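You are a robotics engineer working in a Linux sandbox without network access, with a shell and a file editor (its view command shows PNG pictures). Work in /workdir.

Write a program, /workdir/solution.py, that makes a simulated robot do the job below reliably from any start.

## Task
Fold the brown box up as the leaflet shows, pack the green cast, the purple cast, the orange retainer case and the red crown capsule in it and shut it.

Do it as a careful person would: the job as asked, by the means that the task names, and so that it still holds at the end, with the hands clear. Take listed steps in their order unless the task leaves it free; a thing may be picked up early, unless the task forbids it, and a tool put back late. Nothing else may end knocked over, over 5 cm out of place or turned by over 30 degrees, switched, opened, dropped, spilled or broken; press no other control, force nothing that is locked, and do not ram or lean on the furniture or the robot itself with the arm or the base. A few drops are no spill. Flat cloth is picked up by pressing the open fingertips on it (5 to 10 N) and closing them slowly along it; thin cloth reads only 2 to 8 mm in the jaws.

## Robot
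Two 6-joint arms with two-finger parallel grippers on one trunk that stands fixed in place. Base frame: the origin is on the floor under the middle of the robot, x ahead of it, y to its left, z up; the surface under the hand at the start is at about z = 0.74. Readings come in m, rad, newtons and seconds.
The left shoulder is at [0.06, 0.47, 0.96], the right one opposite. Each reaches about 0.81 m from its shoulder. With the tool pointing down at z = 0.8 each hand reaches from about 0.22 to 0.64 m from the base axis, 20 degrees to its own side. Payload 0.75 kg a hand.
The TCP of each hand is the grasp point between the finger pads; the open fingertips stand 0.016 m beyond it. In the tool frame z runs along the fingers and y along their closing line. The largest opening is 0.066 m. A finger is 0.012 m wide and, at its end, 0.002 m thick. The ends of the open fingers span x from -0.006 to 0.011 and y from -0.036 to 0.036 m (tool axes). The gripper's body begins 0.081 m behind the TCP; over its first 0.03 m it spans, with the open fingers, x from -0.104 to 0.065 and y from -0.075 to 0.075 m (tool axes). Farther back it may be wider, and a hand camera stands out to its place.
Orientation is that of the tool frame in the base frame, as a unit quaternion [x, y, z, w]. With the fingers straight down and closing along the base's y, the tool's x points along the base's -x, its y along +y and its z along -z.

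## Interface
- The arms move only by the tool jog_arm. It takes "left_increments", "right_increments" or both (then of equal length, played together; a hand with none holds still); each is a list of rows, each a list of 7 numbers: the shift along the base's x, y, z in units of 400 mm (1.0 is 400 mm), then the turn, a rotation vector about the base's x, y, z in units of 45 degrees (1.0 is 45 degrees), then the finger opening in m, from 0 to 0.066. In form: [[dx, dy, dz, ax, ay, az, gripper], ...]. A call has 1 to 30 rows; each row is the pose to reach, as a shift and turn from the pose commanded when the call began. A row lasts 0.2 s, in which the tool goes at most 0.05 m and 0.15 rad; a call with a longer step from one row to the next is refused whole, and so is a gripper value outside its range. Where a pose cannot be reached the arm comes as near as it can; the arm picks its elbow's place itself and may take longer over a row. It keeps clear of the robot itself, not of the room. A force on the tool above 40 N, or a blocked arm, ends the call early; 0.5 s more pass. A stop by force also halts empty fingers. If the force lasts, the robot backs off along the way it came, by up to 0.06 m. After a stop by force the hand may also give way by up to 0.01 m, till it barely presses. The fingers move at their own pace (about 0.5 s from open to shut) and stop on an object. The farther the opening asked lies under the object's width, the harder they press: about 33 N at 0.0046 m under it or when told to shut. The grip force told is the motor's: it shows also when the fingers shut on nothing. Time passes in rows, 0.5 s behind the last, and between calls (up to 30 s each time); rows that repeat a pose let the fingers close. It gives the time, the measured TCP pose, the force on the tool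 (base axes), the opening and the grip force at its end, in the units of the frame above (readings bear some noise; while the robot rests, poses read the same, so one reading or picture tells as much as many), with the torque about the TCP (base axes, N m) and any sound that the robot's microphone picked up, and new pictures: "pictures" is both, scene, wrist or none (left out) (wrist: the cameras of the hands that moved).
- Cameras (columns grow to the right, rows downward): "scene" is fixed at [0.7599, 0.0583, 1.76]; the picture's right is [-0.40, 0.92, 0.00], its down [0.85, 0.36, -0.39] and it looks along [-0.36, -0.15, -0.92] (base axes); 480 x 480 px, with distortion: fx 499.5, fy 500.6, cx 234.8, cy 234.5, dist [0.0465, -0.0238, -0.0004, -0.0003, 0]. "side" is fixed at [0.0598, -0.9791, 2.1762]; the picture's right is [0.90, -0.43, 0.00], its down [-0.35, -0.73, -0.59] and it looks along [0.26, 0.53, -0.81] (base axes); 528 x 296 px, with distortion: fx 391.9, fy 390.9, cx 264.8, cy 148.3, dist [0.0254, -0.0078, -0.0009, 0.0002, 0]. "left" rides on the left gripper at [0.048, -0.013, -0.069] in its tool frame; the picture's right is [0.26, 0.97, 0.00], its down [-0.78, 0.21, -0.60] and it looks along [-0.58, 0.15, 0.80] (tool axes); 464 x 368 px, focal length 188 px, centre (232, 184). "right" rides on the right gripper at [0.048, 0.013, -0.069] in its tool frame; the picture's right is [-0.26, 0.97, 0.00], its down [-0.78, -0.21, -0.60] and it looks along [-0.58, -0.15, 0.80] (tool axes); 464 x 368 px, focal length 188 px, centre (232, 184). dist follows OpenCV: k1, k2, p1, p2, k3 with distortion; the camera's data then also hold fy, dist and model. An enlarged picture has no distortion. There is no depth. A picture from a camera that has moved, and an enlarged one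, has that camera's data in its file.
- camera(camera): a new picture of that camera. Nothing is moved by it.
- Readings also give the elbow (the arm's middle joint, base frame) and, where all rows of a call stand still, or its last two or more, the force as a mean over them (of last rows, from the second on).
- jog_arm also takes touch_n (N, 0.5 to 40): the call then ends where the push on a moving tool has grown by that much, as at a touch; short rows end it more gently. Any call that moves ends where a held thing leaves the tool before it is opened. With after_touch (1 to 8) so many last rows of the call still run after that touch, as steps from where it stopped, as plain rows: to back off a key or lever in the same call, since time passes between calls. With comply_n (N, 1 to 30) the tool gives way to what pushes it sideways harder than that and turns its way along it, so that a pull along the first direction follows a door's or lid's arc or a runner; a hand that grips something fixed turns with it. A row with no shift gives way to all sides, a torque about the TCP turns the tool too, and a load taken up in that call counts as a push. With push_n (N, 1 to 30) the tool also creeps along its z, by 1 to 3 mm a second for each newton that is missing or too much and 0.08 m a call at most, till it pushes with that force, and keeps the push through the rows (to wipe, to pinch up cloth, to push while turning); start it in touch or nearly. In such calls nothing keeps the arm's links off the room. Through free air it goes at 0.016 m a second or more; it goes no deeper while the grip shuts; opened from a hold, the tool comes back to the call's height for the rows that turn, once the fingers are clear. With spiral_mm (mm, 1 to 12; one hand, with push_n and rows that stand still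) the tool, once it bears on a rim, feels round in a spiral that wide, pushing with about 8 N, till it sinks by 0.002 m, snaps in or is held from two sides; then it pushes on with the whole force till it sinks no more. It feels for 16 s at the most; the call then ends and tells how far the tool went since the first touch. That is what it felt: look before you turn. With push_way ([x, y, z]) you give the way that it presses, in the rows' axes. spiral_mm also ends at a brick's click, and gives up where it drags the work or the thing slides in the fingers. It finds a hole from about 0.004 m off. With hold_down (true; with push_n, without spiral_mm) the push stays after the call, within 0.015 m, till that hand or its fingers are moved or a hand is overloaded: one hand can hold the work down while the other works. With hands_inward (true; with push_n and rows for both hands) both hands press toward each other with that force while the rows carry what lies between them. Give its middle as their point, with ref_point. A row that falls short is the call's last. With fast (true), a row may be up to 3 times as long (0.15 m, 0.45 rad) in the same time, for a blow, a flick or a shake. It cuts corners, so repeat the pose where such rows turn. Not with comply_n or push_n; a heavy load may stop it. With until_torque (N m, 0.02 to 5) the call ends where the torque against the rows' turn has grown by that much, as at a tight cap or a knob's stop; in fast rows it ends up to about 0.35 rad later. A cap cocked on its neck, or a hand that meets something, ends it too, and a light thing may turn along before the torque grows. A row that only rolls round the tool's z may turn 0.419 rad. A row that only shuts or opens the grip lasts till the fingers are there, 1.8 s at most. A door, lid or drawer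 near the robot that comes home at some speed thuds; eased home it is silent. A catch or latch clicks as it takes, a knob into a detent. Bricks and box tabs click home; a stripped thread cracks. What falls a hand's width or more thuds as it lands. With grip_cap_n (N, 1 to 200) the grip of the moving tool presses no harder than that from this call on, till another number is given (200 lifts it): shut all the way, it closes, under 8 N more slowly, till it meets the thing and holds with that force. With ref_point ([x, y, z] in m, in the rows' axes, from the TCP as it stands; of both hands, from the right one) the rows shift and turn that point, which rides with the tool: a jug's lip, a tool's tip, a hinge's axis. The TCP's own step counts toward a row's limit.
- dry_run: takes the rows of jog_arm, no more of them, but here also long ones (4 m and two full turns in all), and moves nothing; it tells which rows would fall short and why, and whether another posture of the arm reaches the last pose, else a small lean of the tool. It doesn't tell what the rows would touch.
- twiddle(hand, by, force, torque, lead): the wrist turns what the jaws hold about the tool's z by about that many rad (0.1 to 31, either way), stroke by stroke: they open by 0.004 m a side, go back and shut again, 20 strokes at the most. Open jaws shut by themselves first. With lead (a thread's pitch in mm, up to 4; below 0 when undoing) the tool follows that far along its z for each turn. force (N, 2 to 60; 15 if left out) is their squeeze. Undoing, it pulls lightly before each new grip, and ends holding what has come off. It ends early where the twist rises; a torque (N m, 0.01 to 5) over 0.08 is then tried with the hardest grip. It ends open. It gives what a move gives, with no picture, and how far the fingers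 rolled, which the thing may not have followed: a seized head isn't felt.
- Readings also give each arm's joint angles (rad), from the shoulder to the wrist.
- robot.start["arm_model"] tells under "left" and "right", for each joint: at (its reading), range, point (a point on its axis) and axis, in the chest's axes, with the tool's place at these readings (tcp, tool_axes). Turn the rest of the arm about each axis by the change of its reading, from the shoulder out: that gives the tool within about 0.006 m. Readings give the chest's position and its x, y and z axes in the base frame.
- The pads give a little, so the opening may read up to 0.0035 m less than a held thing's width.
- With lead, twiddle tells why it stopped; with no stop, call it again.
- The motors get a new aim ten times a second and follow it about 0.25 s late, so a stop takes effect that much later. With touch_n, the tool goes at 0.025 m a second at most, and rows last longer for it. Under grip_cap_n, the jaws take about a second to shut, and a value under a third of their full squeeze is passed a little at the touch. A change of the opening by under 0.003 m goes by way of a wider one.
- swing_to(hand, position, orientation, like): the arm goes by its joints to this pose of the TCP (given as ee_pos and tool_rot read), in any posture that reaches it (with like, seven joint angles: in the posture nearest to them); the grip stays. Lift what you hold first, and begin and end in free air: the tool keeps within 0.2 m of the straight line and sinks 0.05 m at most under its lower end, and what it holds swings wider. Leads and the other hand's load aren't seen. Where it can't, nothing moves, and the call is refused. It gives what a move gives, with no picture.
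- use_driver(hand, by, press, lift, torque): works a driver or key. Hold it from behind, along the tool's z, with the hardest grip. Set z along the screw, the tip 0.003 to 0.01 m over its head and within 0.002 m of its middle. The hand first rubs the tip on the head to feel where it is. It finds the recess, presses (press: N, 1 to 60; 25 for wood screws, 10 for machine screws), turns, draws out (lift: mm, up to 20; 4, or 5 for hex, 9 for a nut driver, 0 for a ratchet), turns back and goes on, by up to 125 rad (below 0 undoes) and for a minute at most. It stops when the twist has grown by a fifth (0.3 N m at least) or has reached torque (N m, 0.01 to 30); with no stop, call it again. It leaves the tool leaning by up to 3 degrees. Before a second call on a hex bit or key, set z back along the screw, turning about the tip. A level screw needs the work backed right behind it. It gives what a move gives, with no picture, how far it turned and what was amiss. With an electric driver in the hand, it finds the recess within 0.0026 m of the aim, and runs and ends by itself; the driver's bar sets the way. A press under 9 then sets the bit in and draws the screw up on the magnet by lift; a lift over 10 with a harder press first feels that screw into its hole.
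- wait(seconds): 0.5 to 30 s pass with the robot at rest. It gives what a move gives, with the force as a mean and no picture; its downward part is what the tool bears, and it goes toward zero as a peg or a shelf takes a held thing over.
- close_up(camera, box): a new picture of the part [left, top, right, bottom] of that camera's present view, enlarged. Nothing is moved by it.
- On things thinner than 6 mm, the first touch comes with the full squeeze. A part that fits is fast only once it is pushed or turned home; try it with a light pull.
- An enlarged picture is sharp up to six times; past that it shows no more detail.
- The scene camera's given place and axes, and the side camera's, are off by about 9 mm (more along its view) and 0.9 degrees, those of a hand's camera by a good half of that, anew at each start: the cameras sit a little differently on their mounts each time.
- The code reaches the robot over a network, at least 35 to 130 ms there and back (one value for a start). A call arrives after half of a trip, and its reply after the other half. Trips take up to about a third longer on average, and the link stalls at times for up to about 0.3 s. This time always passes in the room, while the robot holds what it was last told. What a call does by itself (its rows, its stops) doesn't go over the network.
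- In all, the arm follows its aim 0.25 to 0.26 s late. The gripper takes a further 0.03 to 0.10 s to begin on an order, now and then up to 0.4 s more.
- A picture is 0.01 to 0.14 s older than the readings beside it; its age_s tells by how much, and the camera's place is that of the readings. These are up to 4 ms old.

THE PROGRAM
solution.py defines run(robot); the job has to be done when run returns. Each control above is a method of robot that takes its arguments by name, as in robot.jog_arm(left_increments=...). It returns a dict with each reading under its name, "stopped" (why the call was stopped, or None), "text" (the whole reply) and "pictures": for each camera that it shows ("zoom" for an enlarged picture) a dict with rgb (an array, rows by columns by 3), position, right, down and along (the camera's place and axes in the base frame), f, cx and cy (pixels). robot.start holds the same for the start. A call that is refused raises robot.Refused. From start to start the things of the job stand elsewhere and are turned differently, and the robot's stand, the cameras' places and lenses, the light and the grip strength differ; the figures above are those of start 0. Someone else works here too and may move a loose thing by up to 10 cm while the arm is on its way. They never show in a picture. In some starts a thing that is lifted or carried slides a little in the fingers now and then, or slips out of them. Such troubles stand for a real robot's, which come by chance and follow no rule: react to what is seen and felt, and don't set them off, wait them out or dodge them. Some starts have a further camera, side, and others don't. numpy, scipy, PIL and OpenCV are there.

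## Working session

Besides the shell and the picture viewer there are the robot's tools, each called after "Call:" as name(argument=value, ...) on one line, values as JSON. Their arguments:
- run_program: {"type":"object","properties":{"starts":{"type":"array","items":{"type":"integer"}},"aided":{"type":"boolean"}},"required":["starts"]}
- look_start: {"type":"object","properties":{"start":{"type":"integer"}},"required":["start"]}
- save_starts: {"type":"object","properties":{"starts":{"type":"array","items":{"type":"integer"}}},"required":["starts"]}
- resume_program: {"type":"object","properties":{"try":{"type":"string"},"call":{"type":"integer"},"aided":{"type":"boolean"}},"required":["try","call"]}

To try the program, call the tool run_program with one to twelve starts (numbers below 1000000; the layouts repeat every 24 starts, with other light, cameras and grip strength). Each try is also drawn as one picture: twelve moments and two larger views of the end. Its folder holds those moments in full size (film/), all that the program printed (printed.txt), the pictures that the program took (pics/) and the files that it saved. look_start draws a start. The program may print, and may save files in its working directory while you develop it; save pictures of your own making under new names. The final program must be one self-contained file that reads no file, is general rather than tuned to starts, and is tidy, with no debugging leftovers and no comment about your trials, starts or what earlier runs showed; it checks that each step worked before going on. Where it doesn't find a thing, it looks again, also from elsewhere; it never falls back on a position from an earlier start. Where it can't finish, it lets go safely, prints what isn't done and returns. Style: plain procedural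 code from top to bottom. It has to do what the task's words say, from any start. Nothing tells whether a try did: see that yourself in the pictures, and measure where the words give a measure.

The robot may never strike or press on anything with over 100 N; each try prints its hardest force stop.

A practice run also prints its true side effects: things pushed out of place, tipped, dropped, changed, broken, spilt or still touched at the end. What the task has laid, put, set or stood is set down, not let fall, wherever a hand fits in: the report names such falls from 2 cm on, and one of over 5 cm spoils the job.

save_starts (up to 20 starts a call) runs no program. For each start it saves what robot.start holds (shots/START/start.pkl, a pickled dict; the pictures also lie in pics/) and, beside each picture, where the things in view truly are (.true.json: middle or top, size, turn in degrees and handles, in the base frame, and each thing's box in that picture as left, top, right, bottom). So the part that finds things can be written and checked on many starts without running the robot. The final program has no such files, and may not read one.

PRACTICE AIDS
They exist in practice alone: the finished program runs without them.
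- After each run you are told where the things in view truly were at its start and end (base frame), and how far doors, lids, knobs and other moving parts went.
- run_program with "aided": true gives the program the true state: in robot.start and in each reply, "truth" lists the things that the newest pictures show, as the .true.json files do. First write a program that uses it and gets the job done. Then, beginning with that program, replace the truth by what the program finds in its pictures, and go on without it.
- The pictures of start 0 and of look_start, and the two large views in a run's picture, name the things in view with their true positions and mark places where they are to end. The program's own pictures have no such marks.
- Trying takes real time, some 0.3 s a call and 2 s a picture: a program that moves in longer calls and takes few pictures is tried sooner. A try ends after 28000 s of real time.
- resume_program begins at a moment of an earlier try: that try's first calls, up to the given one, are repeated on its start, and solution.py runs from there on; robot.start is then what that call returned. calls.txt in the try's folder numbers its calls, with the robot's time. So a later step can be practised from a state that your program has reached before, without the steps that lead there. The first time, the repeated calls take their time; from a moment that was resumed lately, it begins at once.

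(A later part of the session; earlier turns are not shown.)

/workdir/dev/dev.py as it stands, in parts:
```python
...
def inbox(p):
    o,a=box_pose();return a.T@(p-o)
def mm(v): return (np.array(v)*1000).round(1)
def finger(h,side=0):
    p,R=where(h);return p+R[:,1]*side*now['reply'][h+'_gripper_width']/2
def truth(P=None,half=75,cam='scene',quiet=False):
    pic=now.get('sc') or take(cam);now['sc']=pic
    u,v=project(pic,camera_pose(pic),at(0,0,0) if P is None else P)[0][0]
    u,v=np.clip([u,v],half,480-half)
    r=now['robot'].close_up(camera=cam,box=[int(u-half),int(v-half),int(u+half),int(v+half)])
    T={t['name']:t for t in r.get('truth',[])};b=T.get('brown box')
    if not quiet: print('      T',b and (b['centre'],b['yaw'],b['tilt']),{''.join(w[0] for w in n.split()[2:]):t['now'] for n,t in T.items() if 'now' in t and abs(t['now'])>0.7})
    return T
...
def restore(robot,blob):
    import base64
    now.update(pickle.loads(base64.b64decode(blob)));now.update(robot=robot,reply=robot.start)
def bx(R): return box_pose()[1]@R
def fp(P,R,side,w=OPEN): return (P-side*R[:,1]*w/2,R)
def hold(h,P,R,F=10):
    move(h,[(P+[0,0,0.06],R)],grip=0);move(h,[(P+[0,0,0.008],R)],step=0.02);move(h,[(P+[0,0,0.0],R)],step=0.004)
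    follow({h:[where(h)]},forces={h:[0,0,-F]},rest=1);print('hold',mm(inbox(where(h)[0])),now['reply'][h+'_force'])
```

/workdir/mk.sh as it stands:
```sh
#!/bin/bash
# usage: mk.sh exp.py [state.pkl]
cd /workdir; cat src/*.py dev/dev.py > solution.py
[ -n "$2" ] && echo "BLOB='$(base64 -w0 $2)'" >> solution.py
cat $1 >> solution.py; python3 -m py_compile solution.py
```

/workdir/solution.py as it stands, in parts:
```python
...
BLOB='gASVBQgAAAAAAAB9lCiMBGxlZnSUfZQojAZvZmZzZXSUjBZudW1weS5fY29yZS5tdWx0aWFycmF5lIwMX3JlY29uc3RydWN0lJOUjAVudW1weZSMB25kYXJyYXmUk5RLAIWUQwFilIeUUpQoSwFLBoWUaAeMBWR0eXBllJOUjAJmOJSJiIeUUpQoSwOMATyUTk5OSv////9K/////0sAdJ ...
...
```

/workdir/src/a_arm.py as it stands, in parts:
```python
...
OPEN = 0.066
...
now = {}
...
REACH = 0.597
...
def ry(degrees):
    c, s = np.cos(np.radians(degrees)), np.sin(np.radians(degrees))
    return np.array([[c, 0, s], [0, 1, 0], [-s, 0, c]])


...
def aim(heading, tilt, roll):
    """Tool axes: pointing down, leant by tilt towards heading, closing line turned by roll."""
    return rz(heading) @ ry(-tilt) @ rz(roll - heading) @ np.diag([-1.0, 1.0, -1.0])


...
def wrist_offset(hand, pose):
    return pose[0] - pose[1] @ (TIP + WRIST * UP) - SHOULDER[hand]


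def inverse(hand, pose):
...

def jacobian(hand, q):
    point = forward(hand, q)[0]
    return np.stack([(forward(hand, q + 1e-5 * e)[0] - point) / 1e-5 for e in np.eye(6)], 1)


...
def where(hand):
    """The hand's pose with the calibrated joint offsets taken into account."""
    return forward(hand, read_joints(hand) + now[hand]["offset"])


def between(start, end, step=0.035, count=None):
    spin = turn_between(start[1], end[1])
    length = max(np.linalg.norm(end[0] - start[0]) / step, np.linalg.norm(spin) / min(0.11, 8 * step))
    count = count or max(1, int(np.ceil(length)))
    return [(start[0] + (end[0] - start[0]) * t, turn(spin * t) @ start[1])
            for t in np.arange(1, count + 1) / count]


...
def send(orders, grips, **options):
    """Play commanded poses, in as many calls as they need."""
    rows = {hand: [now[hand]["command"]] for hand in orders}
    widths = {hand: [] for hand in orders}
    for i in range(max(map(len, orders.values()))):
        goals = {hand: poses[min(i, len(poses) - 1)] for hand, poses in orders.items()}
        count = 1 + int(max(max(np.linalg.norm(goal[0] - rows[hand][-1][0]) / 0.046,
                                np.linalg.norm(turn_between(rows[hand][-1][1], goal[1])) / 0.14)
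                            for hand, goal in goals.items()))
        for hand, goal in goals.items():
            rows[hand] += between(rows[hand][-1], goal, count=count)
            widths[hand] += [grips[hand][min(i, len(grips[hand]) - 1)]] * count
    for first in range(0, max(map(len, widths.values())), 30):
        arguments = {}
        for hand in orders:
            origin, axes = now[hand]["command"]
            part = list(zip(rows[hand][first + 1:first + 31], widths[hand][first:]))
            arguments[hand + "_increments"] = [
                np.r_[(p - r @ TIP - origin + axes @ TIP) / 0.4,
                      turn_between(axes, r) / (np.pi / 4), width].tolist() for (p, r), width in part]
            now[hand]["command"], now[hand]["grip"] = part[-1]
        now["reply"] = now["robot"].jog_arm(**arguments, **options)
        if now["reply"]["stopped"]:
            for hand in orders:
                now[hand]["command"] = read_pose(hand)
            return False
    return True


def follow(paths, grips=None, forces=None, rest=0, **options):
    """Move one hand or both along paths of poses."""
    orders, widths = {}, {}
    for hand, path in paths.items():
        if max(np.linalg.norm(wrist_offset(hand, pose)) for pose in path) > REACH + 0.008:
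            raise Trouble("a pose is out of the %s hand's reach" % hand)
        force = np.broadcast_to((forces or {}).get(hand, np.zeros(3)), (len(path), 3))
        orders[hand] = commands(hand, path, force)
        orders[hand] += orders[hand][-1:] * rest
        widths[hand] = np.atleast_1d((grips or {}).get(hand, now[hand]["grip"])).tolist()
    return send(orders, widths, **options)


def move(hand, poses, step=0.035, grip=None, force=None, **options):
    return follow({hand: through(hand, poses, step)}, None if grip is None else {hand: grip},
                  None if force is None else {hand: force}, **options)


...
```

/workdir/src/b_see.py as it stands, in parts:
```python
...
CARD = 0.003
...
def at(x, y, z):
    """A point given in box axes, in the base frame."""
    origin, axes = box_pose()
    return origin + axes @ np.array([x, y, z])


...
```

```bash
cd /workdir && cat src/b_see.py src/c_job.py dev/dev.py tmp/e.py
```

```text
# ---------------------------------------------------------------- the blank
# Box axes: x across the base, y from the front wall to the lid, z up from the table.

CARD = 0.003
HALF_OUTLINE = np.array([
    (0, 318.2), (70.9, 318.2), (82.5, 282), (87.8, 282), (88.2, 274.4), (124.4, 260),
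    (124.4, 173.8), (117, 159.4), (110, 148.3), (102.1, 139.7), (94.8, 135.4), (94.8, 131),
    (124.9, 131), (135, 111.2), (135, 79.4), (136.7, 79.4), (136.7, -79.4), (135, -79.4),
    (135, -117.5), (124.9, -137.4), (94.7, -137.4), (89.2, -134), (86, -177), (67.9, -177),
    (66.3, -180), (34.6, -180), (32.8, -177), (0, -177)]) / 1000
OUTLINE = np.vstack([HALF_OUTLINE, (HALF_OUTLINE * [-1, 1])[-2:0:-1]])


def box_pose(place=None):
    x, y, yaw = now["box"] if place is None else place
    return np.array([x, y, TABLE]), rz(np.degrees(yaw))


def at(x, y, z):
    """A point given in box axes, in the base frame."""
    origin, axes = box_pose()
    return origin + axes @ np.array([x, y, z])


def outline_samples():
    """Points along the flat blank's edge and their outward directions."""
    points, outward = [], []
    for a, b in zip(OUTLINE, np.roll(OUTLINE, -1, 0)):
        length = np.linalg.norm(b - a)
        along = (b - a) / length
        for s in np.arange(0.003, length - 0.002, 0.004) if length > 0.009 else []:
            points.append([*(a + along * s), CARD])
            outward.append([-along[1], along[0], 0])
    return np.array(points), np.array(outward)


# ---------------------------------------------------------------- pictures

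def given_pose(picture):
    axes = np.stack([picture["right"], picture["down"], picture["along"]], 1)
    return np.array(picture["position"], float), Rotation.from_matrix(axes).as_matrix()


def take(camera, box=None):
    """A new picture, with what is needed to tell where it was taken from."""
    robot = now["robot"]
    reply = robot.close_up(camera=camera, box=box) if box else robot.camera(camera=camera)
    picture = dict(reply["pictures"]["zoom" if box else camera], camera=camera)
    picture["smooth"] = cv2.GaussianBlur(picture["rgb"].astype("f4"), (0, 0), 0.7)
    if camera in HANDS:
        point, axes = read_pose(camera)
        lens, lens_axes = given_pose(picture)
        nominal = now[camera]["lens"]
        axes = lens_axes @ nominal[1].T
        picture["joints"] = inverse(camera, (lens - axes @ nominal[0], axes))
    return picture


def camera_pose(picture, offset=None, mount=None):
    """Where the camera truly was, by the calibration."""
    camera = picture["camera"]
    mount = now[camera]["mount"] if mount is None else mount
    if camera not in HANDS:
        point, axes = given_pose(picture)
        return point + mount[:3], turn(mount[3:]) @ axes
    offset = now[camera]["offset"] if offset is None else offset
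    point, axes = forward(camera, picture["joints"] + offset)
    lens, lens_axes = now[camera]["lens"]
    return point + axes @ (lens + mount[:3]), axes @ turn(mount[3:]) @ lens_axes


def project(picture, pose, points):
    """Pixels and depths of points."""
    d = (np.atleast_2d(points) - pose[0]) @ pose[1]
    x, y = (d[:, :2] / np.maximum(d[:, 2:], 1e-3)).T
    if picture.get("dist") is not None:
        k = picture["dist"]
        r = np.minimum(x * x + y * y, 1.0)
        gain = 1 + k[0] * r + k[1] * r * r + k[4] * r ** 3
        x, y = (x * gain + 2 * k[2] * x * y + k[3] * (r + 2 * x * x),
                y * gain + 2 * k[3] * x * y + k[2] * (r + 2 * y * y))
    pixels = np.c_[picture["cx"] + picture["f"] * x, picture["cy"] + picture.get("fy", picture["f"]) * y]
    return pixels, d[:, 2]


def colours_at(picture, pixels):
    pixels = np.clip(pixels, -1e4, 1e4).astype("f4")
    return cv2.remap(picture["smooth"], pixels[..., 0], pixels[..., 1], cv2.INTER_LINEAR)


def from_above(picture, xs, ys, z):
    """The picture as a map of the level z; rows run along x and columns along y."""
    x, y = np.meshgrid(xs, ys, indexing="ij")
    pixels, depth = project(picture, camera_pose(picture), np.c_[x.ravel(), y.ravel(), np.full(x.size, z)])
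    pixels[depth < 0.02] = -10
    return colours_at(picture, pixels.reshape(*x.shape, 2))


def redness(colours):
    return np.log((colours[..., 0] + 4) / (colours[..., 2] + 4))


def find_edges(picture, pose, points, outward, reach):
    """Look across the expected edge, reach pixels either way, for the step from card to table."""
    height, width = picture["rgb"].shape[:2]
    pixels, depth = project(picture, pose, points)
    along = project(picture, pose, points + 1e-3 * np.cross(outward, UP))[0] - pixels
    along /= np.linalg.norm(along, axis=1, keepdims=True) + 1e-12
    across = np.c_[-along[:, 1], along[:, 0]]
    across *= np.sign(((project(picture, pose, points + 1e-3 * outward)[0] - pixels) * across).sum(1))[:, None]
    good = (depth > 0.03) & (pixels > 4).all(1) & (pixels < [width - 5, height - 5]).all(1)
    steps, k = np.arange(-reach - 4, reach + 4.01, 0.5), 8
    line = pixels[:, None] + across[:, None] * steps[:, None]
    profile = sum(colours_at(picture, line + shift * along[:, None]) for shift in (-1, 0, 1)) / 3
    red, blue, bright = redness(profile), profile[..., 2], profile[..., 0] > 70
    valid = bright[:, :-2 * k] & bright[:, 2 * k:] & (red[:, :-2 * k] - red[:, 2 * k:] > 0.12)
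    rise = blue[:, k + 1:1 - k] - blue[:, k - 1:-k - 1]
    best = np.where(valid, rise, 0).argmax(1)
    rows = np.arange(len(best))
    good &= valid[rows, best] & (rise[rows, best] > 4) & (best > 0) & (best < rise.shape[1] - 1)
    best = np.clip(best, 1, rise.shape[1] - 2)
    a, b, c = (rise[rows, best + i] for i in (-1, 0, 1))
    shift = steps[k:-k][best] + 0.5 * np.clip(0.5 * (a - c) / (a - 2 * b + c - 1e-6), -1, 1)
    return good, (pixels + across * shift[:, None])[good], across[good]


def match_blank(picture):
    """Where the flat blank lies as this picture shows it, and how well it matches."""
    cell = 0.004
    xs, ys = np.arange(-0.05, 0.9, cell), np.arange(-0.6, 0.65, cell)
    colours = from_above(picture, xs, ys, TABLE + CARD)
    bright = colours[..., 0] > 0.45 * np.percentile(colours[..., 0], 97)
    table = np.median(redness(colours)[colours[..., 2] > np.percentile(colours[..., 2], 93)])
    brown = (np.clip((redness(colours) - table - 0.15) / 0.15, 0, 1) * bright).astype("f4")
    best, half = (-1, None), 86
    for yaw in np.arange(-180, 180, 3.0):
        shape = np.zeros((2 * half + 1, 2 * half + 1), "f4")
        corners = OUTLINE @ rz(yaw)[:2, :2].T / cell + half
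        cv2.fillPoly(shape, [np.round(corners[:, ::-1] * 16).astype("i4")], 1, shift=4)
        weights = 2 * shape - cv2.dilate(shape, np.ones((11, 11)))
        score = cv2.filter2D(brown, -1, weights / shape.sum(), borderType=cv2.BORDER_CONSTANT)
        i, j = np.unravel_index(score.argmax(), score.shape)
        if score[i, j] > best[0]:
            best = (score[i, j], np.array([xs[i], ys[j], np.radians(yaw)]))
    return best


def fingertip_corners(hand):
    """The two corners of the open fingers that the hand's camera sees best, in the tool's axes."""
    return np.array([[0.006, side * 0.033, -0.0015] for side in (-1, 1)])


def find_fingertips(hand):
    """Pixels of the fingertip corners; the background has to be bright."""
    plain, found = take(hand), []
    expected = project(plain, now[hand]["lens"], fingertip_corners(hand))[0]
    for (u, v), inward in zip(expected, (1, -1)):
        picture = take(hand, [int(u - 40), int(v - 32), int(u + 40), int(v + 32)])
        red = picture["smooth"][..., 0]
        dark = red < 0.5 * (np.percentile(red, 8) + np.percentile(red, 70))
        count, labels, stats, _ = cv2.connectedComponentsWithStats(dark.astype("u1"))
        rows, columns = np.nonzero(labels == 1 + stats[1:, cv2.CC_STAT_AREA].argmax())
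        i = np.argmax(inward * (0.8 if (inward > 0) == (hand == "left") else 0.25) * columns - rows)
        ray = np.array([columns[i] - picture["cx"], rows[i] - picture["cy"]]) / picture["f"]
        found.append(ray * plain["f"] + [plain["cx"], plain["cy"]])
    return plain, np.array(found)


def calibrate(pictures, tips, reaches):
    """Fit the blank's place, the joints' offsets and the cameras' mounts to pictures of the flat blank."""
    points, outward = outline_samples()
    cameras = sorted({picture["camera"] for picture in pictures})
    spread = np.concatenate([[0.05, 0.05, 0.1]] + [
        [0.02, 0.012, 0.012, 0.05, 0.03, 0.03] + [0.004] * 3 + [0.007] * 3 if camera in HANDS
        else [1e-4] * 6 + [0.008] * 3 + [0.012] * 3 for camera in cameras])
    x = np.concatenate([now["box"]] + [np.r_[now[c]["offset"], now[c]["mount"]] for c in cameras])
    usual = np.r_[now["box"], np.zeros(len(x) - 3)]

    def pose_of(picture, x):
        part = x[3 + 12 * cameras.index(picture["camera"]):]
        return camera_pose(picture, part[:6], part[6:12])

    def errors(x, edges):
        origin, axes = box_pose(x[:3])
        result = [((project(picture, pose_of(picture, x), points[good] @ axes.T + origin)[0] - pixels)
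                   * across).sum(1) for picture, (good, pixels, across) in zip(pictures, edges)]
        for hand, (picture, pixels) in tips.items():
            mount, (lens, lens_axes) = x[9 + 12 * cameras.index(hand):], now[hand]["lens"]
            seen = project(picture, (lens + mount[:3], turn(mount[3:6]) @ lens_axes), fingertip_corners(hand))[0]
            result += [(seen - pixels).ravel() / 2] * 40
        return np.concatenate(result + [(x - usual) / spread * 0.3] * 20)

    for reach in reaches:
        origin, axes = box_pose(x[:3])
        edges = [find_edges(picture, pose_of(picture, x), points @ axes.T + origin, outward @ axes.T, reach)
                 for picture in pictures]
        fit = least_squares(errors, x, loss="cauchy", f_scale=reach / 4, x_scale=spread, args=(edges,), max_nfev=12)
        x = fit.x
    now["box"] = x[:3].copy()
    for i, camera in enumerate(cameras):
        now[camera]["offset"], now[camera]["mount"] = x[3 + 12 * i:9 + 12 * i], x[9 + 12 * i:15 + 12 * i]
    counts = [good.sum() for good, _, _ in edges]
    return [(np.abs(part) < 1.2).sum() for part in np.split(fit.fun, np.cumsum(counts))[:-1]]


def prepare_cameras():
    now["scene"] = {"offset": np.zeros(6), "mount": np.zeros(6)}
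    for hand in HANDS:
        point, axes = read_pose(hand)
        lens, lens_axes = given_pose(now["robot"].start["pictures"][hand])
        now[hand]["lens"] = axes.T @ (lens - point), axes.T @ lens_axes


# ---------------------------------------------------------------- the job

# Views of the flat blank for the right hand: place over the base, heading, tilt, roll.
VIEWS = [((0.0, -0.03, 0.21), 50, 12, 60), ((0.0, -0.06, 0.13), 90, 30, 90), ((0.03, -0.09, 0.10), 130, 25, 100),
         ((-0.05, -0.05, 0.12), 10, 35, 60), ((-0.03, -0.08, 0.12), 50, 10, -10), ((0.0, -0.05, 0.14), 80, 35, 170)]


def within_reach(hand, pose):
    """The pose, drawn towards the shoulder if it lies too far."""
    w = wrist_offset(hand, pose)
    return pose[0] - w * max(0, 1 - (REACH - 0.02) / np.linalg.norm(w)), pose[1]


def survey():
    """Find the blank and calibrate both arms and all cameras on its outline."""
    for hand in HANDS:
        swing(hand, park_pose(hand))
    pictures, tips = [take("scene")], {}
    score, now["box"] = match_blank(pictures[0])
    print("match", score, now["box"])
    for hand, side in (("right", 1), ("left", -1)):
        for i, ((x, y, z), heading, tilt, roll) in enumerate(VIEWS):
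            point = at(0, 0.0 if side > 0 else 0.06, 0) + [x, y * side, z]
            move(hand, [within_reach(hand, (point, aim(heading * side, tilt, roll * side)))], grip=OPEN, rest=1)
            pictures.append(take(hand))
            if i == 1:
                tips[hand] = find_fingertips(hand)
        move(hand, [park_pose(hand)])
    now["data"] = pictures, tips, now["box"]
    print(calibrate(pictures, tips, (30, 24, 14, 8, 5, 4)))


import pickle, time
np.set_printoptions(suppress=True,precision=4,linewidth=170)
LOG=[]
_send=send
def send(orders,grips,**o):
    ok=_send(orders,grips,**o);r=now['reply']
    for l in r['text'].split('\n'):
        if not l.startswith(('t:','left_','right_','chest','left joints','right joints')): print('   >>',l[:250])
    LOG.append({h:(now[h].get('wanted'),now[h].get('way'),read_joints(h),inverse(h,now[h]['command']),r[h+'_force']) for h in orders})
    return ok
def inbox(p):
    o,a=box_pose();return a.T@(p-o)
def mm(v): return (np.array(v)*1000).round(1)
def finger(h,side=0):
    p,R=where(h);return p+R[:,1]*side*now['reply'][h+'_gripper_width']/2
def truth(P=None,half=75,cam='scene',quiet=False):
    pic=now.get('sc') or take(cam);now['sc']=pic
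    u,v=project(pic,camera_pose(pic),at(0,0,0) if P is None else P)[0][0]
    u,v=np.clip([u,v],half,480-half)
    r=now['robot'].close_up(camera=cam,box=[int(u-half),int(v-half),int(u+half),int(v+half)])
    T={t['name']:t for t in r.get('truth',[])};b=T.get('brown box')
    if not quiet: print('      T',b and (b['centre'],b['yaw'],b['tilt']),{''.join(w[0] for w in n.split()[2:]):t['now'] for n,t in T.items() if 'now' in t and abs(t['now'])>0.7})
    return T
def state():
    return {k:({a:b for a,b in v.items()} if isinstance(v,dict) else v) for k,v in now.items() if k not in('robot','reply','sc','data')}
def mark(name):
    pickle.dump(state(),open(f'state_{name}.pkl','wb'));print('MARK',name,'t',now['reply']['t'])
def restore(robot,blob):
    import base64
    now.update(pickle.loads(base64.b64decode(blob)));now.update(robot=robot,reply=robot.start)
def bx(R): return box_pose()[1]@R
def fp(P,R,side,w=OPEN): return (P-side*R[:,1]*w/2,R)
def hold(h,P,R,F=10):
    move(h,[(P+[0,0,0.06],R)],grip=0);move(h,[(P+[0,0,0.008],R)],step=0.02);move(h,[(P+[0,0,0.0],R)],step=0.004)
    follow({h:[where(h)]},forces={h:[0,0,-F]},rest=1);print('hold',mm(inbox(where(h)[0])),now['reply'][h+'_force'])
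def run(robot):
    restore(robot,BLOB);h='right'
    hold('left',at(0.03,0.02,CARD+0.004),aim(-70,35,-70),14)
    def arc(a,r,y=-0.04): return fp(at(0.0915+r*np.cos(np.radians(a)),y,0.0025+r*np.sin(np.radians(a))),R,-1)
    def F(a,N): return bx(np.array([-N*np.cos(np.radians(a)),0,-N*np.sin(np.radians(a))]))
    def rep(): 
        p=inbox(finger(h,-1));d=p-[0.0915,0,0.0025];T=truth(at(0.11,0,0),40,quiet=True).get('brown box right side',{})
        print('  f',mm(p),'a %.0f r %.1f'%(np.degrees(np.arctan2(d[2],d[0])),1000*np.hypot(d[0],d[2])),now['reply'][h+'_force'],T.get('now'),T.get('centre'));return np.hypot(d[0],d[2])
    for tilt,N,down in((15,7,5),(2,7,5),(22,7,12)):
        R=bx(ry(tilt)@aim(90,0 if tilt<20 else 12,90));print(tilt,N,down)
        move(h,[fp(at(0.147,-0.04,0.05),R,-1),fp(at(0.145,-0.04,0.015),R,-1)],grip=OPEN)
        move(h,[fp(at(0.141,-0.04,0.002),R,-1)],step=0.004);rep()
        move(h,[fp(at(0.136,-0.04,0.002),R,-1)],step=0.003,force=F(0,N+down)+[0,0,-down],rest=1);r=rep();take(h,[110,120,190,200])
        follow({h:[where(h)]},forces={h:F(0,N)});r=rep()
        for a in (2,4,7,11,16):
            follow({h:[arc(a,r)]},forces={h:F(a,N)});rep()
            if a==4: take(h,[110,120,190,200])
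```

View /workdir/start0/pics/000_scene.png

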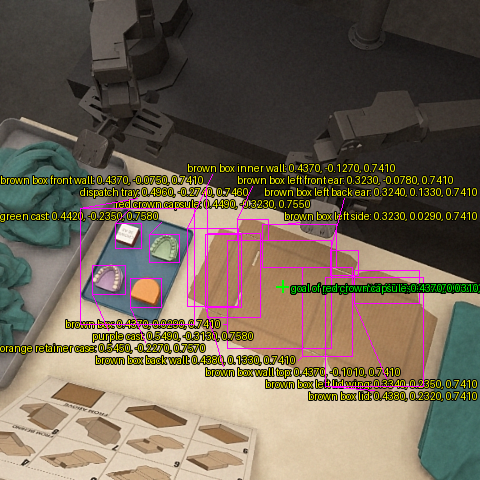

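```bash
cd /workdir && ls runs tmp shots/0 && python3 -c "
import json
d=json.load(open('shots/0/pics/000_scene.true.json')) if __import__('os').path.exists('shots/0/pics/000_scene.true.json') else None
print(d)
" ; find shots/0 -type f
```

```text
runs:
003_start9
004_start0
005_start0
006_start15
007_start1
008_start15
008_start8
009_start1
009_start15
009_start8
010_start1
011_start1
012_start1

shots/0:
pics
start.pkl

tmp:
a.png
all.pkl
all0.png
all1.png
blank.png
e.py
geo.py
leaf.png
rect.py
st1.pkl
st15.pkl
st8.pkl
t.py
{'time_s': 0.0, 'things': [{'name': 'brown box', 'centre': [0.437, 0.029, 0.741], 'size': [0.183, 0.163, 0.003], 'yaw': 0.0, 'tilt': 0, 'foot_top_z': [0.74, 0.743], 'box': [227, 240, 331, 348]}, {'name': 'green cast', 'centre': [0.442, -0.235, 0.758], 'size': [0.062, 0.055, 0.028], 'yaw': -87.0, 'tilt': 0, 'foot_top_z': [0.744, 0.772], 'box': [149, 234, 179, 262]}, {'name': 'brown box inside', 'top': [0.437, 0.031, 0.743], 'size': [0.156, 0.126], 'yaw': 0.0}, {'name': 'purple cast', 'centre': [0.549, -0.313, 0.758], 'size': [0.062, 0.055, 0.028], 'yaw': -87.0, 'tilt': 0, 'foot_top_z': [0.744, 0.772], 'box': [92, 265, 125, 294]}, {'name': 'orange retainer case', 'centre': [0.545, -0.227, 0.757], 'size': [0.056, 0.049, 0.026], 'yaw': -87.0, 'tilt': 0, 'foot_top_z': [0.744, 0.77], 'box': [130, 278, 161, 307]}, {'name': 'red crown capsule', 'centre': [0.449, -0.323, 0.755], 'size': [0.04, 0.04, 0.022], 'yaw': -87.0, 'tilt': 0, 'foot_top_z': [0.744, 0.766], 'box': [115, 223, 141, 248]}, {'name': 'brown box left side', 'centre': [0.323, 0.029, 0.741], 'moves': 'turns', 'axis': [0.0, 1.0, 0.0], 'pivot': [0.346, 0.029, 0.741], 'now': 0.0, 'shut_open': [90.0, 0.0], 'box': [262, 224, 336, 267]}, {'name': 'brown box left back ear', 'centre': [0.324, 0.133, 0.741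], 'handles': [[0.333, 0.152, 0.741]], 'moves': 'turns', 'axis': [1.0, 0.0, 0.0], 'pivot': [0.323, 0.107, 0.741], 'now': 0.0, 'shut_open': [90.0, 0.0], 'box': [330, 250, 358, 275]}, {'name': 'brown box back wall', 'centre': [0.438, 0.133, 0.741], 'moves': 'turns', 'axis': [1.0, 0.0, 0.0], 'pivot': [0.438, 0.11, 0.741], 'now': -0.0, 'shut_open': [90.0, 0.0], 'box': [302, 267, 352, 356]}, {'name': 'dispatch tray', 'centre': [0.496, -0.274, 0.746], 'size': [0.172, 0.22, 0.012], 'yaw': -87.0, 'tilt': 0, 'foot_top_z': [0.74, 0.752], 'box': [80, 208, 194, 324]}, {'name': 'brown box left front ear', 'centre': [0.323, -0.078, 0.741], 'handles': [[0.332, -0.1, 0.741]], 'moves': 'turns', 'axis': [-1.0, 0.0, 0.0], 'pivot': [0.322, -0.049, 0.741], 'now': -0.0, 'shut_open': [90.0, 0.0], 'box': [237, 219, 268, 240]}, {'name': 'brown box front wall', 'centre': [0.437, -0.075, 0.741], 'moves': 'turns', 'axis': [-1.0, 0.0, 0.0], 'pivot': [0.437, -0.053, 0.741], 'now': -0.0, 'shut_open': [90.0, 0.0], 'box': [207, 233, 260, 317]}, {'name': 'brown box inner wall', 'centre': [0.437, -0.127, 0.741], 'handles': [[0.437, -0.141, 0.741]], 'moves': 'turns', 'axis': [-1.0, 0.0, 0.0], 'pivot': [0.437, -0.105, 0.741], 'now': 0.0, 'shut_open': [90.0, 0.0], 'box': [187, 228, 238, 306]}, {'name': 'brown box wall top', 'centre': [0.437, -0.101, 0.741], 'moves': 'turns', 'axis': [-1.0, 0.0, 0.0], 'pivot': [0.437, -0.098, 0.741], 'now': -0.0, 'shut_open': [90.0, 0.0], 'box': [205, 234, 241, 307]}, {'name': 'brown box left lid wing', 'centre': [0.334, 0.235, 0.741], 'handles': [[0.322, 0.245, 0.741]], 'moves': 'turns', 'axis': [0.0, 1.0, 0.0], 'pivot': [0.351, 0.232, 0.741], 'now': 0.0, 'shut_open': [90.0, 0.0], 'box': [354, 270, 419, 303]}, {'name': 'brown box lid', 'centre': [0.438, 0.232, 0.741], 'moves':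 'turns', 'axis': [1.0, 0.0, 0.0], 'pivot': [0.438, 0.155, 0.741], 'now': 0.0, 'shut_open': [90.0, 0.0], 'box': [325, 277, 423, 386]}]}
shots/0/start.pkl
shots/0/pics/000_scene.png
shots/0/pics/000_left.json
shots/0/pics/000_left.png
shots/0/pics/000_side.true.json
shots/0/pics/000_scene.json
shots/0/pics/000_scene.true.json
shots/0/pics/000_right.true.json
shots/0/pics/000_right.png
shots/0/pics/000_left.true.json
shots/0/pics/000_side.json
shots/0/pics/000_right.json
shots/0/pics/000_side.png
```

View /workdir/tmp/leaf.png

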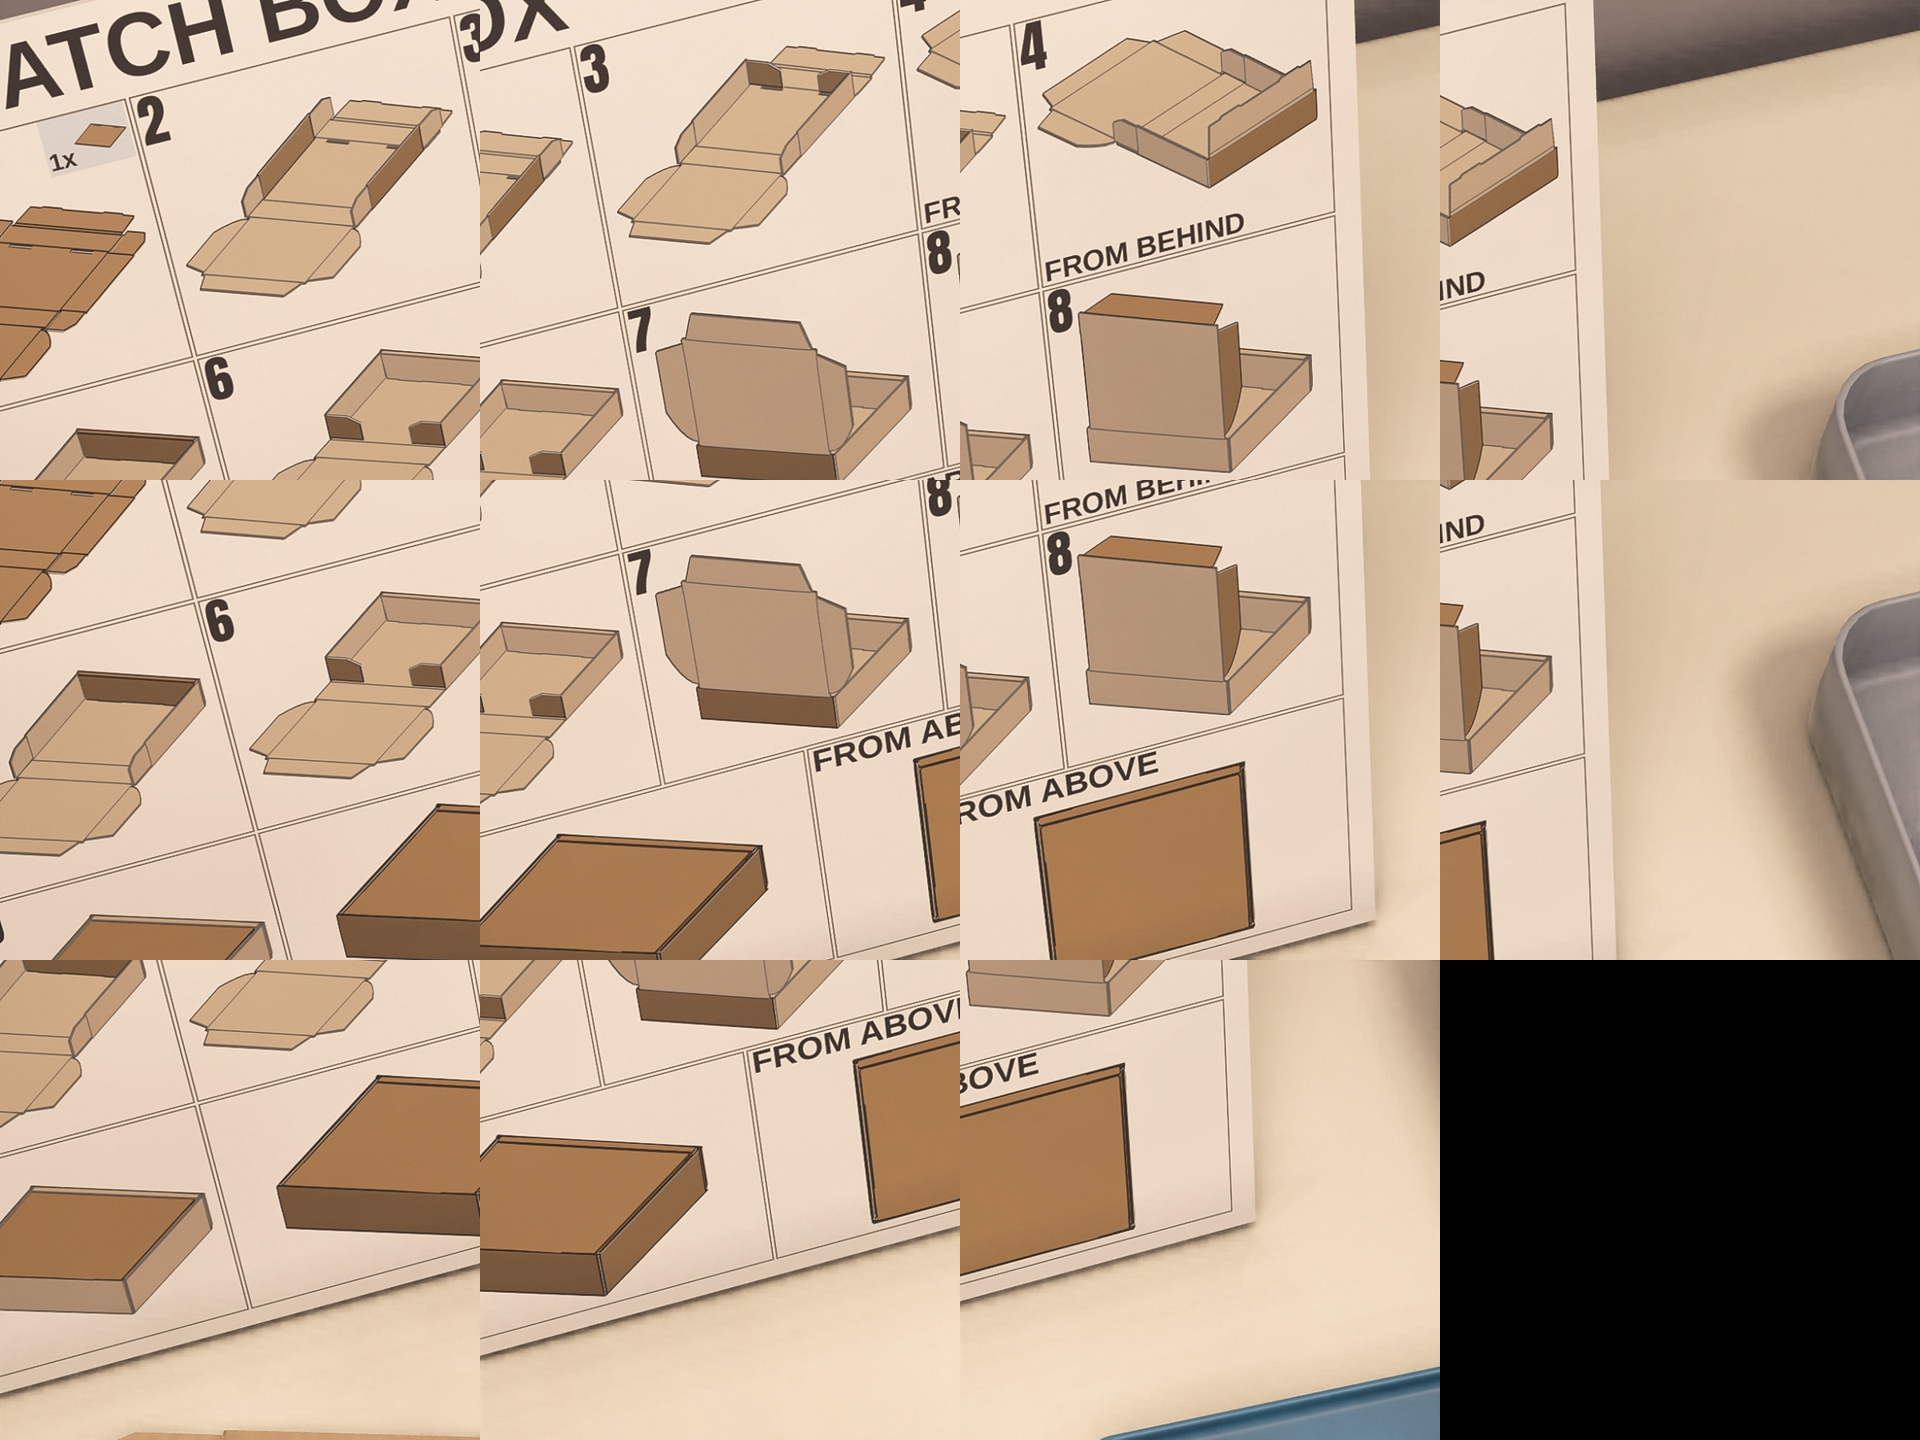

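```bash
cd /workdir && ls runs/012_start1 runs/012_start1/pics | head -80; cat runs/012_start1/printed.txt; cat dev/mont.py
```

```text
runs/012_start1:
calls.txt
film
film.png
pics
printed.txt
solution.py

runs/012_start1/pics:
054_scene.json
054_scene.png
055_zoom.json
055_zoom.png
057_zoom.json
057_zoom.png
058_zoom.json
058_zoom.png
060_zoom.json
060_zoom.png
062_zoom.json
062_zoom.png
064_zoom.json
064_zoom.png
065_zoom.json
065_zoom.png
068_zoom.json
068_zoom.png
070_zoom.json
070_zoom.png
072_zoom.json
072_zoom.png
076_zoom.json
076_zoom.png
078_zoom.json
078_zoom.png
079_zoom.json
079_zoom.png
081_zoom.json
081_zoom.png
083_zoom.json
083_zoom.png
085_zoom.json
085_zoom.png
086_zoom.json
086_zoom.png
089_zoom.json
089_zoom.png
091_zoom.json
091_zoom.png
093_zoom.json
093_zoom.png
097_zoom.json
097_zoom.png
099_zoom.json
099_zoom.png
100_zoom.json
100_zoom.png
102_zoom.json
102_zoom.png
104_zoom.json
104_zoom.png
106_zoom.json
106_zoom.png
108_zoom.json
108_zoom.png
110_zoom.json
110_zoom.png
112_zoom.json
112_zoom.png
114_zoom.json
114_zoom.png
hold [30.8 19.1  8. ] [-0.2, -1.9, 20.9]
15 7 5
  f [141.2 -39.4   4. ] a 2 r 49.7 [-0.8, -0.9, 3.2] 0.1 [0.453, -0.045, 0.741]
  f [136.5 -39.1   2.9] a 0 r 45.0 [25.0, 6.9, -0.2] 0.0 [0.452, -0.045, 0.741]
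  f [136.4 -39.2   2.9] a 0 r 44.9 [15.1, 3.2, -2.1] 0.1 [0.452, -0.045, 0.741]
  f [136.  -39.8   4.1] a 2 r 44.5 [19.7, 11.8, -5.8] 2.3 [0.452, -0.045, 0.742]
  f [135.9 -40.    4.6] a 3 r 44.4 [19.3, 10.4, -5.6] 2.6 [0.452, -0.045, 0.743]
  f [135.7 -41.3   6.1] a 5 r 44.4 [8.8, -0.8, -5.9] 3.7 [0.451, -0.045, 0.743]
  f [121.4 -40.3   7.3] a 9 r 30.3 [14.0, 12.5, -4.4] 1.0 [0.451, -0.045, 0.742]
  f [122.  -40.5  10.7] a 15 r 31.6 [1.6, 0.8, -4.6] 1.0 [0.451, -0.045, 0.742]
2 7 5
  f [140.4 -38.8   4.2] a 2 r 49.0 [-4.4, -4.7, 3.1] 1.0 [0.451, -0.045, 0.742]
  f [135.3 -38.6   2.9] a 1 r 43.8 [23.4, 10.4, -1.2] 0.1 [0.451, -0.046, 0.741]
  f [135.3 -38.7   2.9] a 1 r 43.8 [5.7, -6.2, -1.1] 0.2 [0.451, -0.046, 0.742]
  f [135.3 -38.7   3.1] a 1 r 43.8 [6.5, -4.0, -2.9] 0.4 [0.451, -0.046, 0.742]
  f [135.2 -38.9   5.9] a 4 r 43.8 [4.2, -4.7, -5.7] 3.7 [0.451, -0.046, 0.743]
  f [120.8 -37.4   5.7] a 6 r 29.5 [10.8, 12.5, -3.7] 1.3 [0.451, -0.046, 0.742]
  f [119.3 -40.    6. ] a 7 r 28.1 [7.2, 9.7, -4.7] 1.3 [0.451, -0.046, 0.742]
  f [120.3 -39.8   9.9] a 14 r 29.7 [6.5, 7.6, -3.8] 1.3 [0.451, -0.046, 0.742]
22 7 12
  f [141.4 -38.3   5.5] a 3 r 49.9 [3.4, 3.0, 2.8] 1.3 [0.451, -0.046, 0.742]
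  f [135.4 -38.8   4.1] a 2 r 43.9 [26.6, -0.1, 13.6] 1.2 [0.45, -0.046, 0.742]
  f [134.8 -39.6   4.3] a 2 r 43.3 [3.8, -4.5, -0.4] 1.4 [0.45, -0.046, 0.742]
  f [134.9 -39.7   4.2] a 2 r 43.4 [11.9, 2.8, -1.1] 1.3 [0.45, -0.046, 0.742]
  f [134.8 -39.7   4.3] a 2 r 43.3 [12.1, 2.0, -5.9] 1.5 [0.45, -0.046, 0.742]
  f [134.6 -40.3   5.7] a 4 r 43.2 [17.9, 7.4, -6.0] 3.6 [0.45, -0.046, 0.743]
  f [133.9 -40.8   6.3] a 5 r 42.5 [6.8, -2.8, -6.4] 4.6 [0.449, -0.047, 0.743]
  f [133.8 -41.2   9.3] a 9 r 42.8 [15.6, 4.8, -7.8] 8.4 [0.448, -0.047, 0.745]
import sys,cv2,numpy as np,glob
# mont.py out cols scale files...
cols=int(sys.argv[1]);h=int(sys.argv[2]);ims=[]
for f in sys.argv[3:]:
    im=cv2.imread(f);im=(255*(im/255.)**0.8).astype('u1');s=h/im.shape[0];im=cv2.resize(im,None,fx=s,fy=s,interpolation=cv2.INTER_AREA if s<1 else cv2.INTER_CUBIC)
    cv2.putText(im,f.split('/')[-1][:-4],(3,14),0,0.5,(0,255,255),1);ims.append(im)
W=max(i.shape[1] for i in ims);ims=[np.pad(i[:h],((0,h-min(h,i.shape[0])),(0,W-i.shape[1]),(0,0))) for i in ims]
while len(ims)%cols: ims.append(ims[0]*0)
cv2.imwrite('/workdir/tmp/a.png',np.vstack([np.hstack(ims[i:i+cols]) for i in range(0,len(ims),cols)]))
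```

```bash
cd /workdir && python3 -c "
import pickle,numpy as np
s=pickle.load(open('shots/1/start.pkl','rb'))
print(s.keys())
for h in ('left','right'):
    m=s['arm_model'][h]
    print(h,{k:v for k,v in m.items() if k!='joints'} if isinstance(m,dict) else '')
    for j in (m['joints'] if 'joints' in m else m): print('  ',j)
import glob,json
for i in range(24):
    T={t['name']:t for f in glob.glob(f'shots/{i}/pics/*.true.json') for t in json.load(open(f))['things']}
    s=pickle.load(open(f'shots/{i}/start.pkl','rb'))
    b=T['brown box'];t=T.get('dispatch tray',{})
    print(i,b['centre'][:2],b['yaw'],'tray',t.get('centre',[0,0])[:2],t.get('yaw'),'cam',np.round(s['pictures']['scene']['position'],2),'side' in s['pictures'] and np.round(s['pictures']['side']['position'],2),[ (n[:8],v['centre'][:2]) for n,v in T.items() if not n.startswith('brown') and n.split()[0] not in('green','purple','orange','red','dispatch')])
"; sed -n 30,45p runs/009_start8/calls.txt | cut -c1-150
```

```text
dict_keys(['stopped', 'text', 't', 'left_ee_pos', 'left_tool_rot', 'left_force', 'left_wrist_torque', 'left_gripper_width', 'left_grip_force', 'left_joint angles', 'left_elbow', 'right_ee_pos', 'right_tool_rot', 'right_force', 'right_wrist_torque', 'right_gripper_width', 'right_grip_force', 'right_joint angles', 'right_elbow', 'chest position', 'chest axes', 'pictures', 'arm_model'])
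left {'at': [1.08839, 0.53564, 0.0, 0.78784, 0.00017, 1.83469, 1.08699], 'range': [[-3.05433, 3.05433], [-1.81514, 1.22173], [0.0, 0.0], [0.03491, 3.10669], [-3.05433, 3.05433], [-1.8326, 2.19911], [-3.05433, 3.05433]], 'point': [[0.06, 0.47, -0.048], [0.06, 0.47, 0.0], [0.06, 0.47, 0.0], [0.1548, 0.289, 0.2276], [0.2447, 0.1172, 0.2766], [0.2897, 0.0313, 0.3011], [0.2889, 0.0328, 0.1963]], 'axis': [[0.0, 0.0, -1.0], [0.8859, 0.4639, 0.0], [0.0, 0.0, 0.0], [0.8859, 0.4639, 0.0], [-0.4498, 0.8589, -0.2449], [0.8859, 0.4638, -0.0002], [0.0078, -0.0145, 0.9999]], 'slides': [False, False, False, False, False, False, False], 'tcp': [0.2882, 0.0342, 0.1013], 'tool_axes': [[-1.0, 0.0007, 0.007], [0.0008, 0.9999, 0.0145], [-0.007, 0.0145, -0.9999]]}
   at
   range
   point
   axis
   slides
   tcp
   tool_axes
right {'at': [0.27262, -0.06021, 0.0, 1.84237, -0.00157, 1.37165, 0.2707], 'range': [[-3.05433, 3.05433], [-1.81514, 1.22173], [0.0, 0.0], [0.03491, 3.10669], [-3.05433, 3.05433], [-1.8326, 2.19911], [-3.05433, 3.05433]], 'point': [[0.06, -0.47, -0.0481], [0.06, -0.47, 0.0], [0.06, -0.47, 0.0], [0.0998, -0.4589, 0.303], [0.2882, -0.4062, 0.2611], [0.3823, -0.3799, 0.2401], [0.3812, -0.3804, 0.1354]], 'axis': [[0.0, 0.0, 1.0], [-0.2693, 0.9631, 0.0], [0.0, 0.0, 0.0], [-0.2693, 0.9631, 0.0], [0.9417, 0.2633, -0.2097], [-0.2696, 0.963, -0.0016], [-0.0111, -0.0048, -0.9999]], 'slides': [False, False, False, False, False, False, False], 'tcp': [0.3802, -0.3808, 0.0404], 'tool_axes': [[-0.9999, -0.0015, 0.0103], [-0.0015, 1.0, -0.0048], [-0.0103, -0.0048, -0.9999]]}
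   at
   range
   point
   axis
   slides
   tcp
   tool_axes
0 [0.437, 0.029] 0.0 tray [0.496, -0.274] -87.0 cam [0.76 0.06 1.76] [ 0.06 -0.98  2.18] []
1 [0.355, 0.014] -31.0 tray [0.42, -0.269] -87.0 cam [ 0.17 -0.1   1.75] [0.27 0.51 1.59] [('teal t-s', [0.386, -0.55]), ('grey lau', [0.515, -0.55])]
2 [0.468, 0.043] 1.0 tray [0.426, -0.281] -89.0 cam [ 0.09 -0.1   1.72] [ 0.73 -0.81  1.75] []
3 [0.308, -0.007] 0.0 tray [0, 0] None cam [0.17 0.   1.77] [0.52 0.57 1.51] []
4 [0.32, 0.013] -12.0 tray [0, 0] None cam [ 0.18 -0.01  1.78] [ 0.77 -0.48  1.56] [('teal t-s', [0.336, -0.55])]
5 [0.394, 0.043] -17.0 tray [0.511, -0.269] -93.0 cam [0.09 0.03 1.72] [ 0.86 -0.95  1.54] []
6 [0.395, 0.009] 3.0 tray [0.455, -0.267] 94.0 cam [ 0.25 -0.15  1.74] [-0.26  0.53  1.7 ] [('teal t-s', [0.436, -0.55]), ('grey lau', [0.565, -0.55])]
7 [0.434, 0.003] -1.0 tray [0.454, -0.267] -93.0 cam [ 0.27 -0.1   1.76] [0.81 0.55 1.4 ] [('teal t-s', [0.436, -0.55]), ('grey lau', [0.565, -0.55])]
8 [0.351, 0.011] -2.0 tray [0.389, -0.262] -92.0 cam [0.08 0.03 1.7 ] [ 0.77 -0.3   1.6 ] []
9 [0.432, 0.002] -16.0 tray [0, 0] None cam [0.16 0.03 1.76] [ 0.75 -0.46  1.58] []
10 [0.478, 0.019] 4.0 tray [0, 0] None cam [0.25 0.19 1.76] [-0.08 -0.58  1.93] [('teal t-s', [0.386, -0.55]), ('grey lau', [0.515, -0.55])]
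11 [0.39, 0.0] 2.0 tray [0.416, -0.277] -88.0 cam [ 0.17 -0.03  1.73] [ 0.81 -0.38  1.55] [('teal t-s', [0.436, -0.55]), ('grey lau', [0.565, -0.55])]
12 [0.402, 0.047] 21.0 tray [0.409, -0.271] -96.0 cam [ 0.39 -0.1   2.16] [ 0.1  -0.68  1.92] [('teal t-s', [0.386, -0.55])]
13 [0.359, 0.021] -7.0 tray [0, 0] None cam [0.17 0.04 1.76] [ 0.32 -0.55  1.63] [('teal t-s', [0.386, -0.55])]
14 [0.398, 0.01] 17.0 tray [0, 0] None cam [0.62 0.04 1.82] [-0.15 -1.06  2.09] []
15 [0.38, 0.018] 0.0 tray [0.381, -0.284] -88.0 cam [ 0.25 -0.22  1.79] [0.65 0.5  1.6 ] [('teal t-s', [0.436, -0.55]), ('grey lau', [0.565, -0.55])]
16 [0.446, 0.021] 9.0 tray [0, 0] None cam [ 0.11 -0.17  2.08] [0.76 0.48 1.52] [('teal t-s', [0.486, -0.55])]
17 [0.288, -0.053] -8.0 tray [0.321, -0.333] -90.0 cam [ 0.2  -0.09  1.76] [ 0.76 -0.57  1.45] []
18 [0.409, 0.028] 9.0 tray [0, 0] None cam [ 0.23 -0.08  1.76] [ 0.81 -0.86  1.7 ] [('teal t-s', [0.436, -0.55])]
19 [0.395, 0.032] -20.0 tray [0.443, -0.278] -90.0 cam [0.14 0.34 2.05] [-0.09 -0.66  1.8 ] [('teal t-s', [0.436, -0.55])]
20 [0.388, 0.049] -31.0 tray [0.392, -0.275] -86.0 cam [ 0.02 -0.11  1.77] [0.7  0.5  1.62] [('teal t-s', [0.386, -0.55]), ('grey lau', [0.515, -0.55])]
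21 [0.409, 0.042] 28.0 tray [0.36, -0.27] -99.0 cam [ 0.49 -0.    1.77] [-0.01 -0.47  1.56] [('teal t-s', [0.636, -0.55]), ('grey lau', [0.515, -0.55])]
22 [0.439, 0.025] -6.0 tray [0.497, -0.274] -91.0 cam [ 0.29 -0.27  1.7 ] [ 0.87 -0.39  1.58] [('teal t-s', [0.486, -0.55])]
23 [0.467, 0.026] -14.0 tray [0.507, -0.273] -89.0 cam [0.25 0.26 1.72] [0.76 0.53 1.54] []
30 42.5 s camera
31 46.0 s jog_arm
32 46.1 s camera
33 52.8 s jog_arm
34 52.9 s camera
35 59.1 s jog_arm
36 67.4 s jog_arm
37 68.9 s jog_arm
38 69.7 s jog_arm
39 71.9 s jog_arm
40 72.9 s jog_arm
41 74.0 s jog_arm
42 76.0 s jog_arm
43 77.2 s jog_arm
44 78.0 s jog_arm
45 80.2 s jog_arm
```

```bash
cd /workdir && python3 - <<'E'
s=open('src/a_arm.py').read()
s=s.replace('''def jacobian(hand, q):''','''def reachable(hand, pose, margin=0.0):
    q = inverse(hand, pose)
    return (np.linalg.norm(wrist_offset(hand, pose)) < REACH - margin
            and q[1] < 1.39 and q[4] < 2.17 - 5 * margin and abs(q[5]) < 3.0)


def jacobian(hand, q):''')
s=s.replace('''        if now["reply"]["stopped"]:
            for hand''','''        if now["reply"]["stopped"] or "out of reach" in now["reply"]["text"]:
            for hand''')
s=s.replace('''        if max(np.linalg.norm(wrist_offset(hand, pose)) for pose in path) > REACH + 0.008:
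''','''        if not all(reachable(hand, pose, -0.004) for pose in path):
''')
open('src/a_arm.py','w').write(s)
E
cat > tmp/e.py <<'E'
def run(robot):
    restore(robot,BLOB);h='right'
    hold('left',at(0.03,0.02,CARD+0.004),aim(-70,35,-70),22)
    def arc(a,r,y=-0.04): return fp(at(0.0915+r*np.cos(np.radians(a)),y,0.0025+r*np.sin(np.radians(a))),R,-1)
    def F(a,N): return bx(np.array([-N*np.cos(np.radians(a)),0,-N*np.sin(np.radians(a))]))
    def rep(): 
        p=inbox(finger(h,-1));d=p-[0.0915,0,0.0025];T=truth(at(0.11,0,0),40,quiet=True).get('brown box right side',{})
        print('  f',mm(p),'a %.0f r %.1f'%(np.degrees(np.arctan2(d[2],d[0])),1000*np.hypot(d[0],d[2])),now['reply'][h+'_force'],T.get('now'),T.get('pivot'));return np.hypot(d[0],d[2])
    for tilt,N,down,angles in((12,14,8,(5,12,20,30)),(20,7,8,(10,20,30,45,60)),(20,3,8,(30,45,60,75,90)),(20,0,0,(70,90,105,120))):
        R=bx(ry(tilt)@aim(90,0,90));print(tilt,N,down)
        move(h,[fp(at(0.147,-0.04,0.05),R,-1),fp(at(0.145,-0.04,0.015),R,-1)],grip=OPEN)
        if N>5:
            move(h,[fp(at(0.141,-0.04,0.002),R,-1)],step=0.004);rep()
            move(h,[fp(at(0.134,-0.04,0.002),R,-1)],step=0.003,force=F(0,N+4)+[0,0,-down],rest=1);r=rep()
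        else: r=0.035
        for a in angles:
            follow({h:between(where(h),arc(a,r),0.005)},forces={h:F(a,N)+(F(a+90,-3))});rep()
        p,_=where(h)
        move(h,[(p+bx(np.array([0.012,0,0])),R),(p+bx(np.array([0.035,0,0.0])),R)],step=0.008);rep()
        now['robot'].wait(seconds=3);rep()
E
./mk.sh tmp/e.py tmp/st1.pkl
```

```text
(no output)
```

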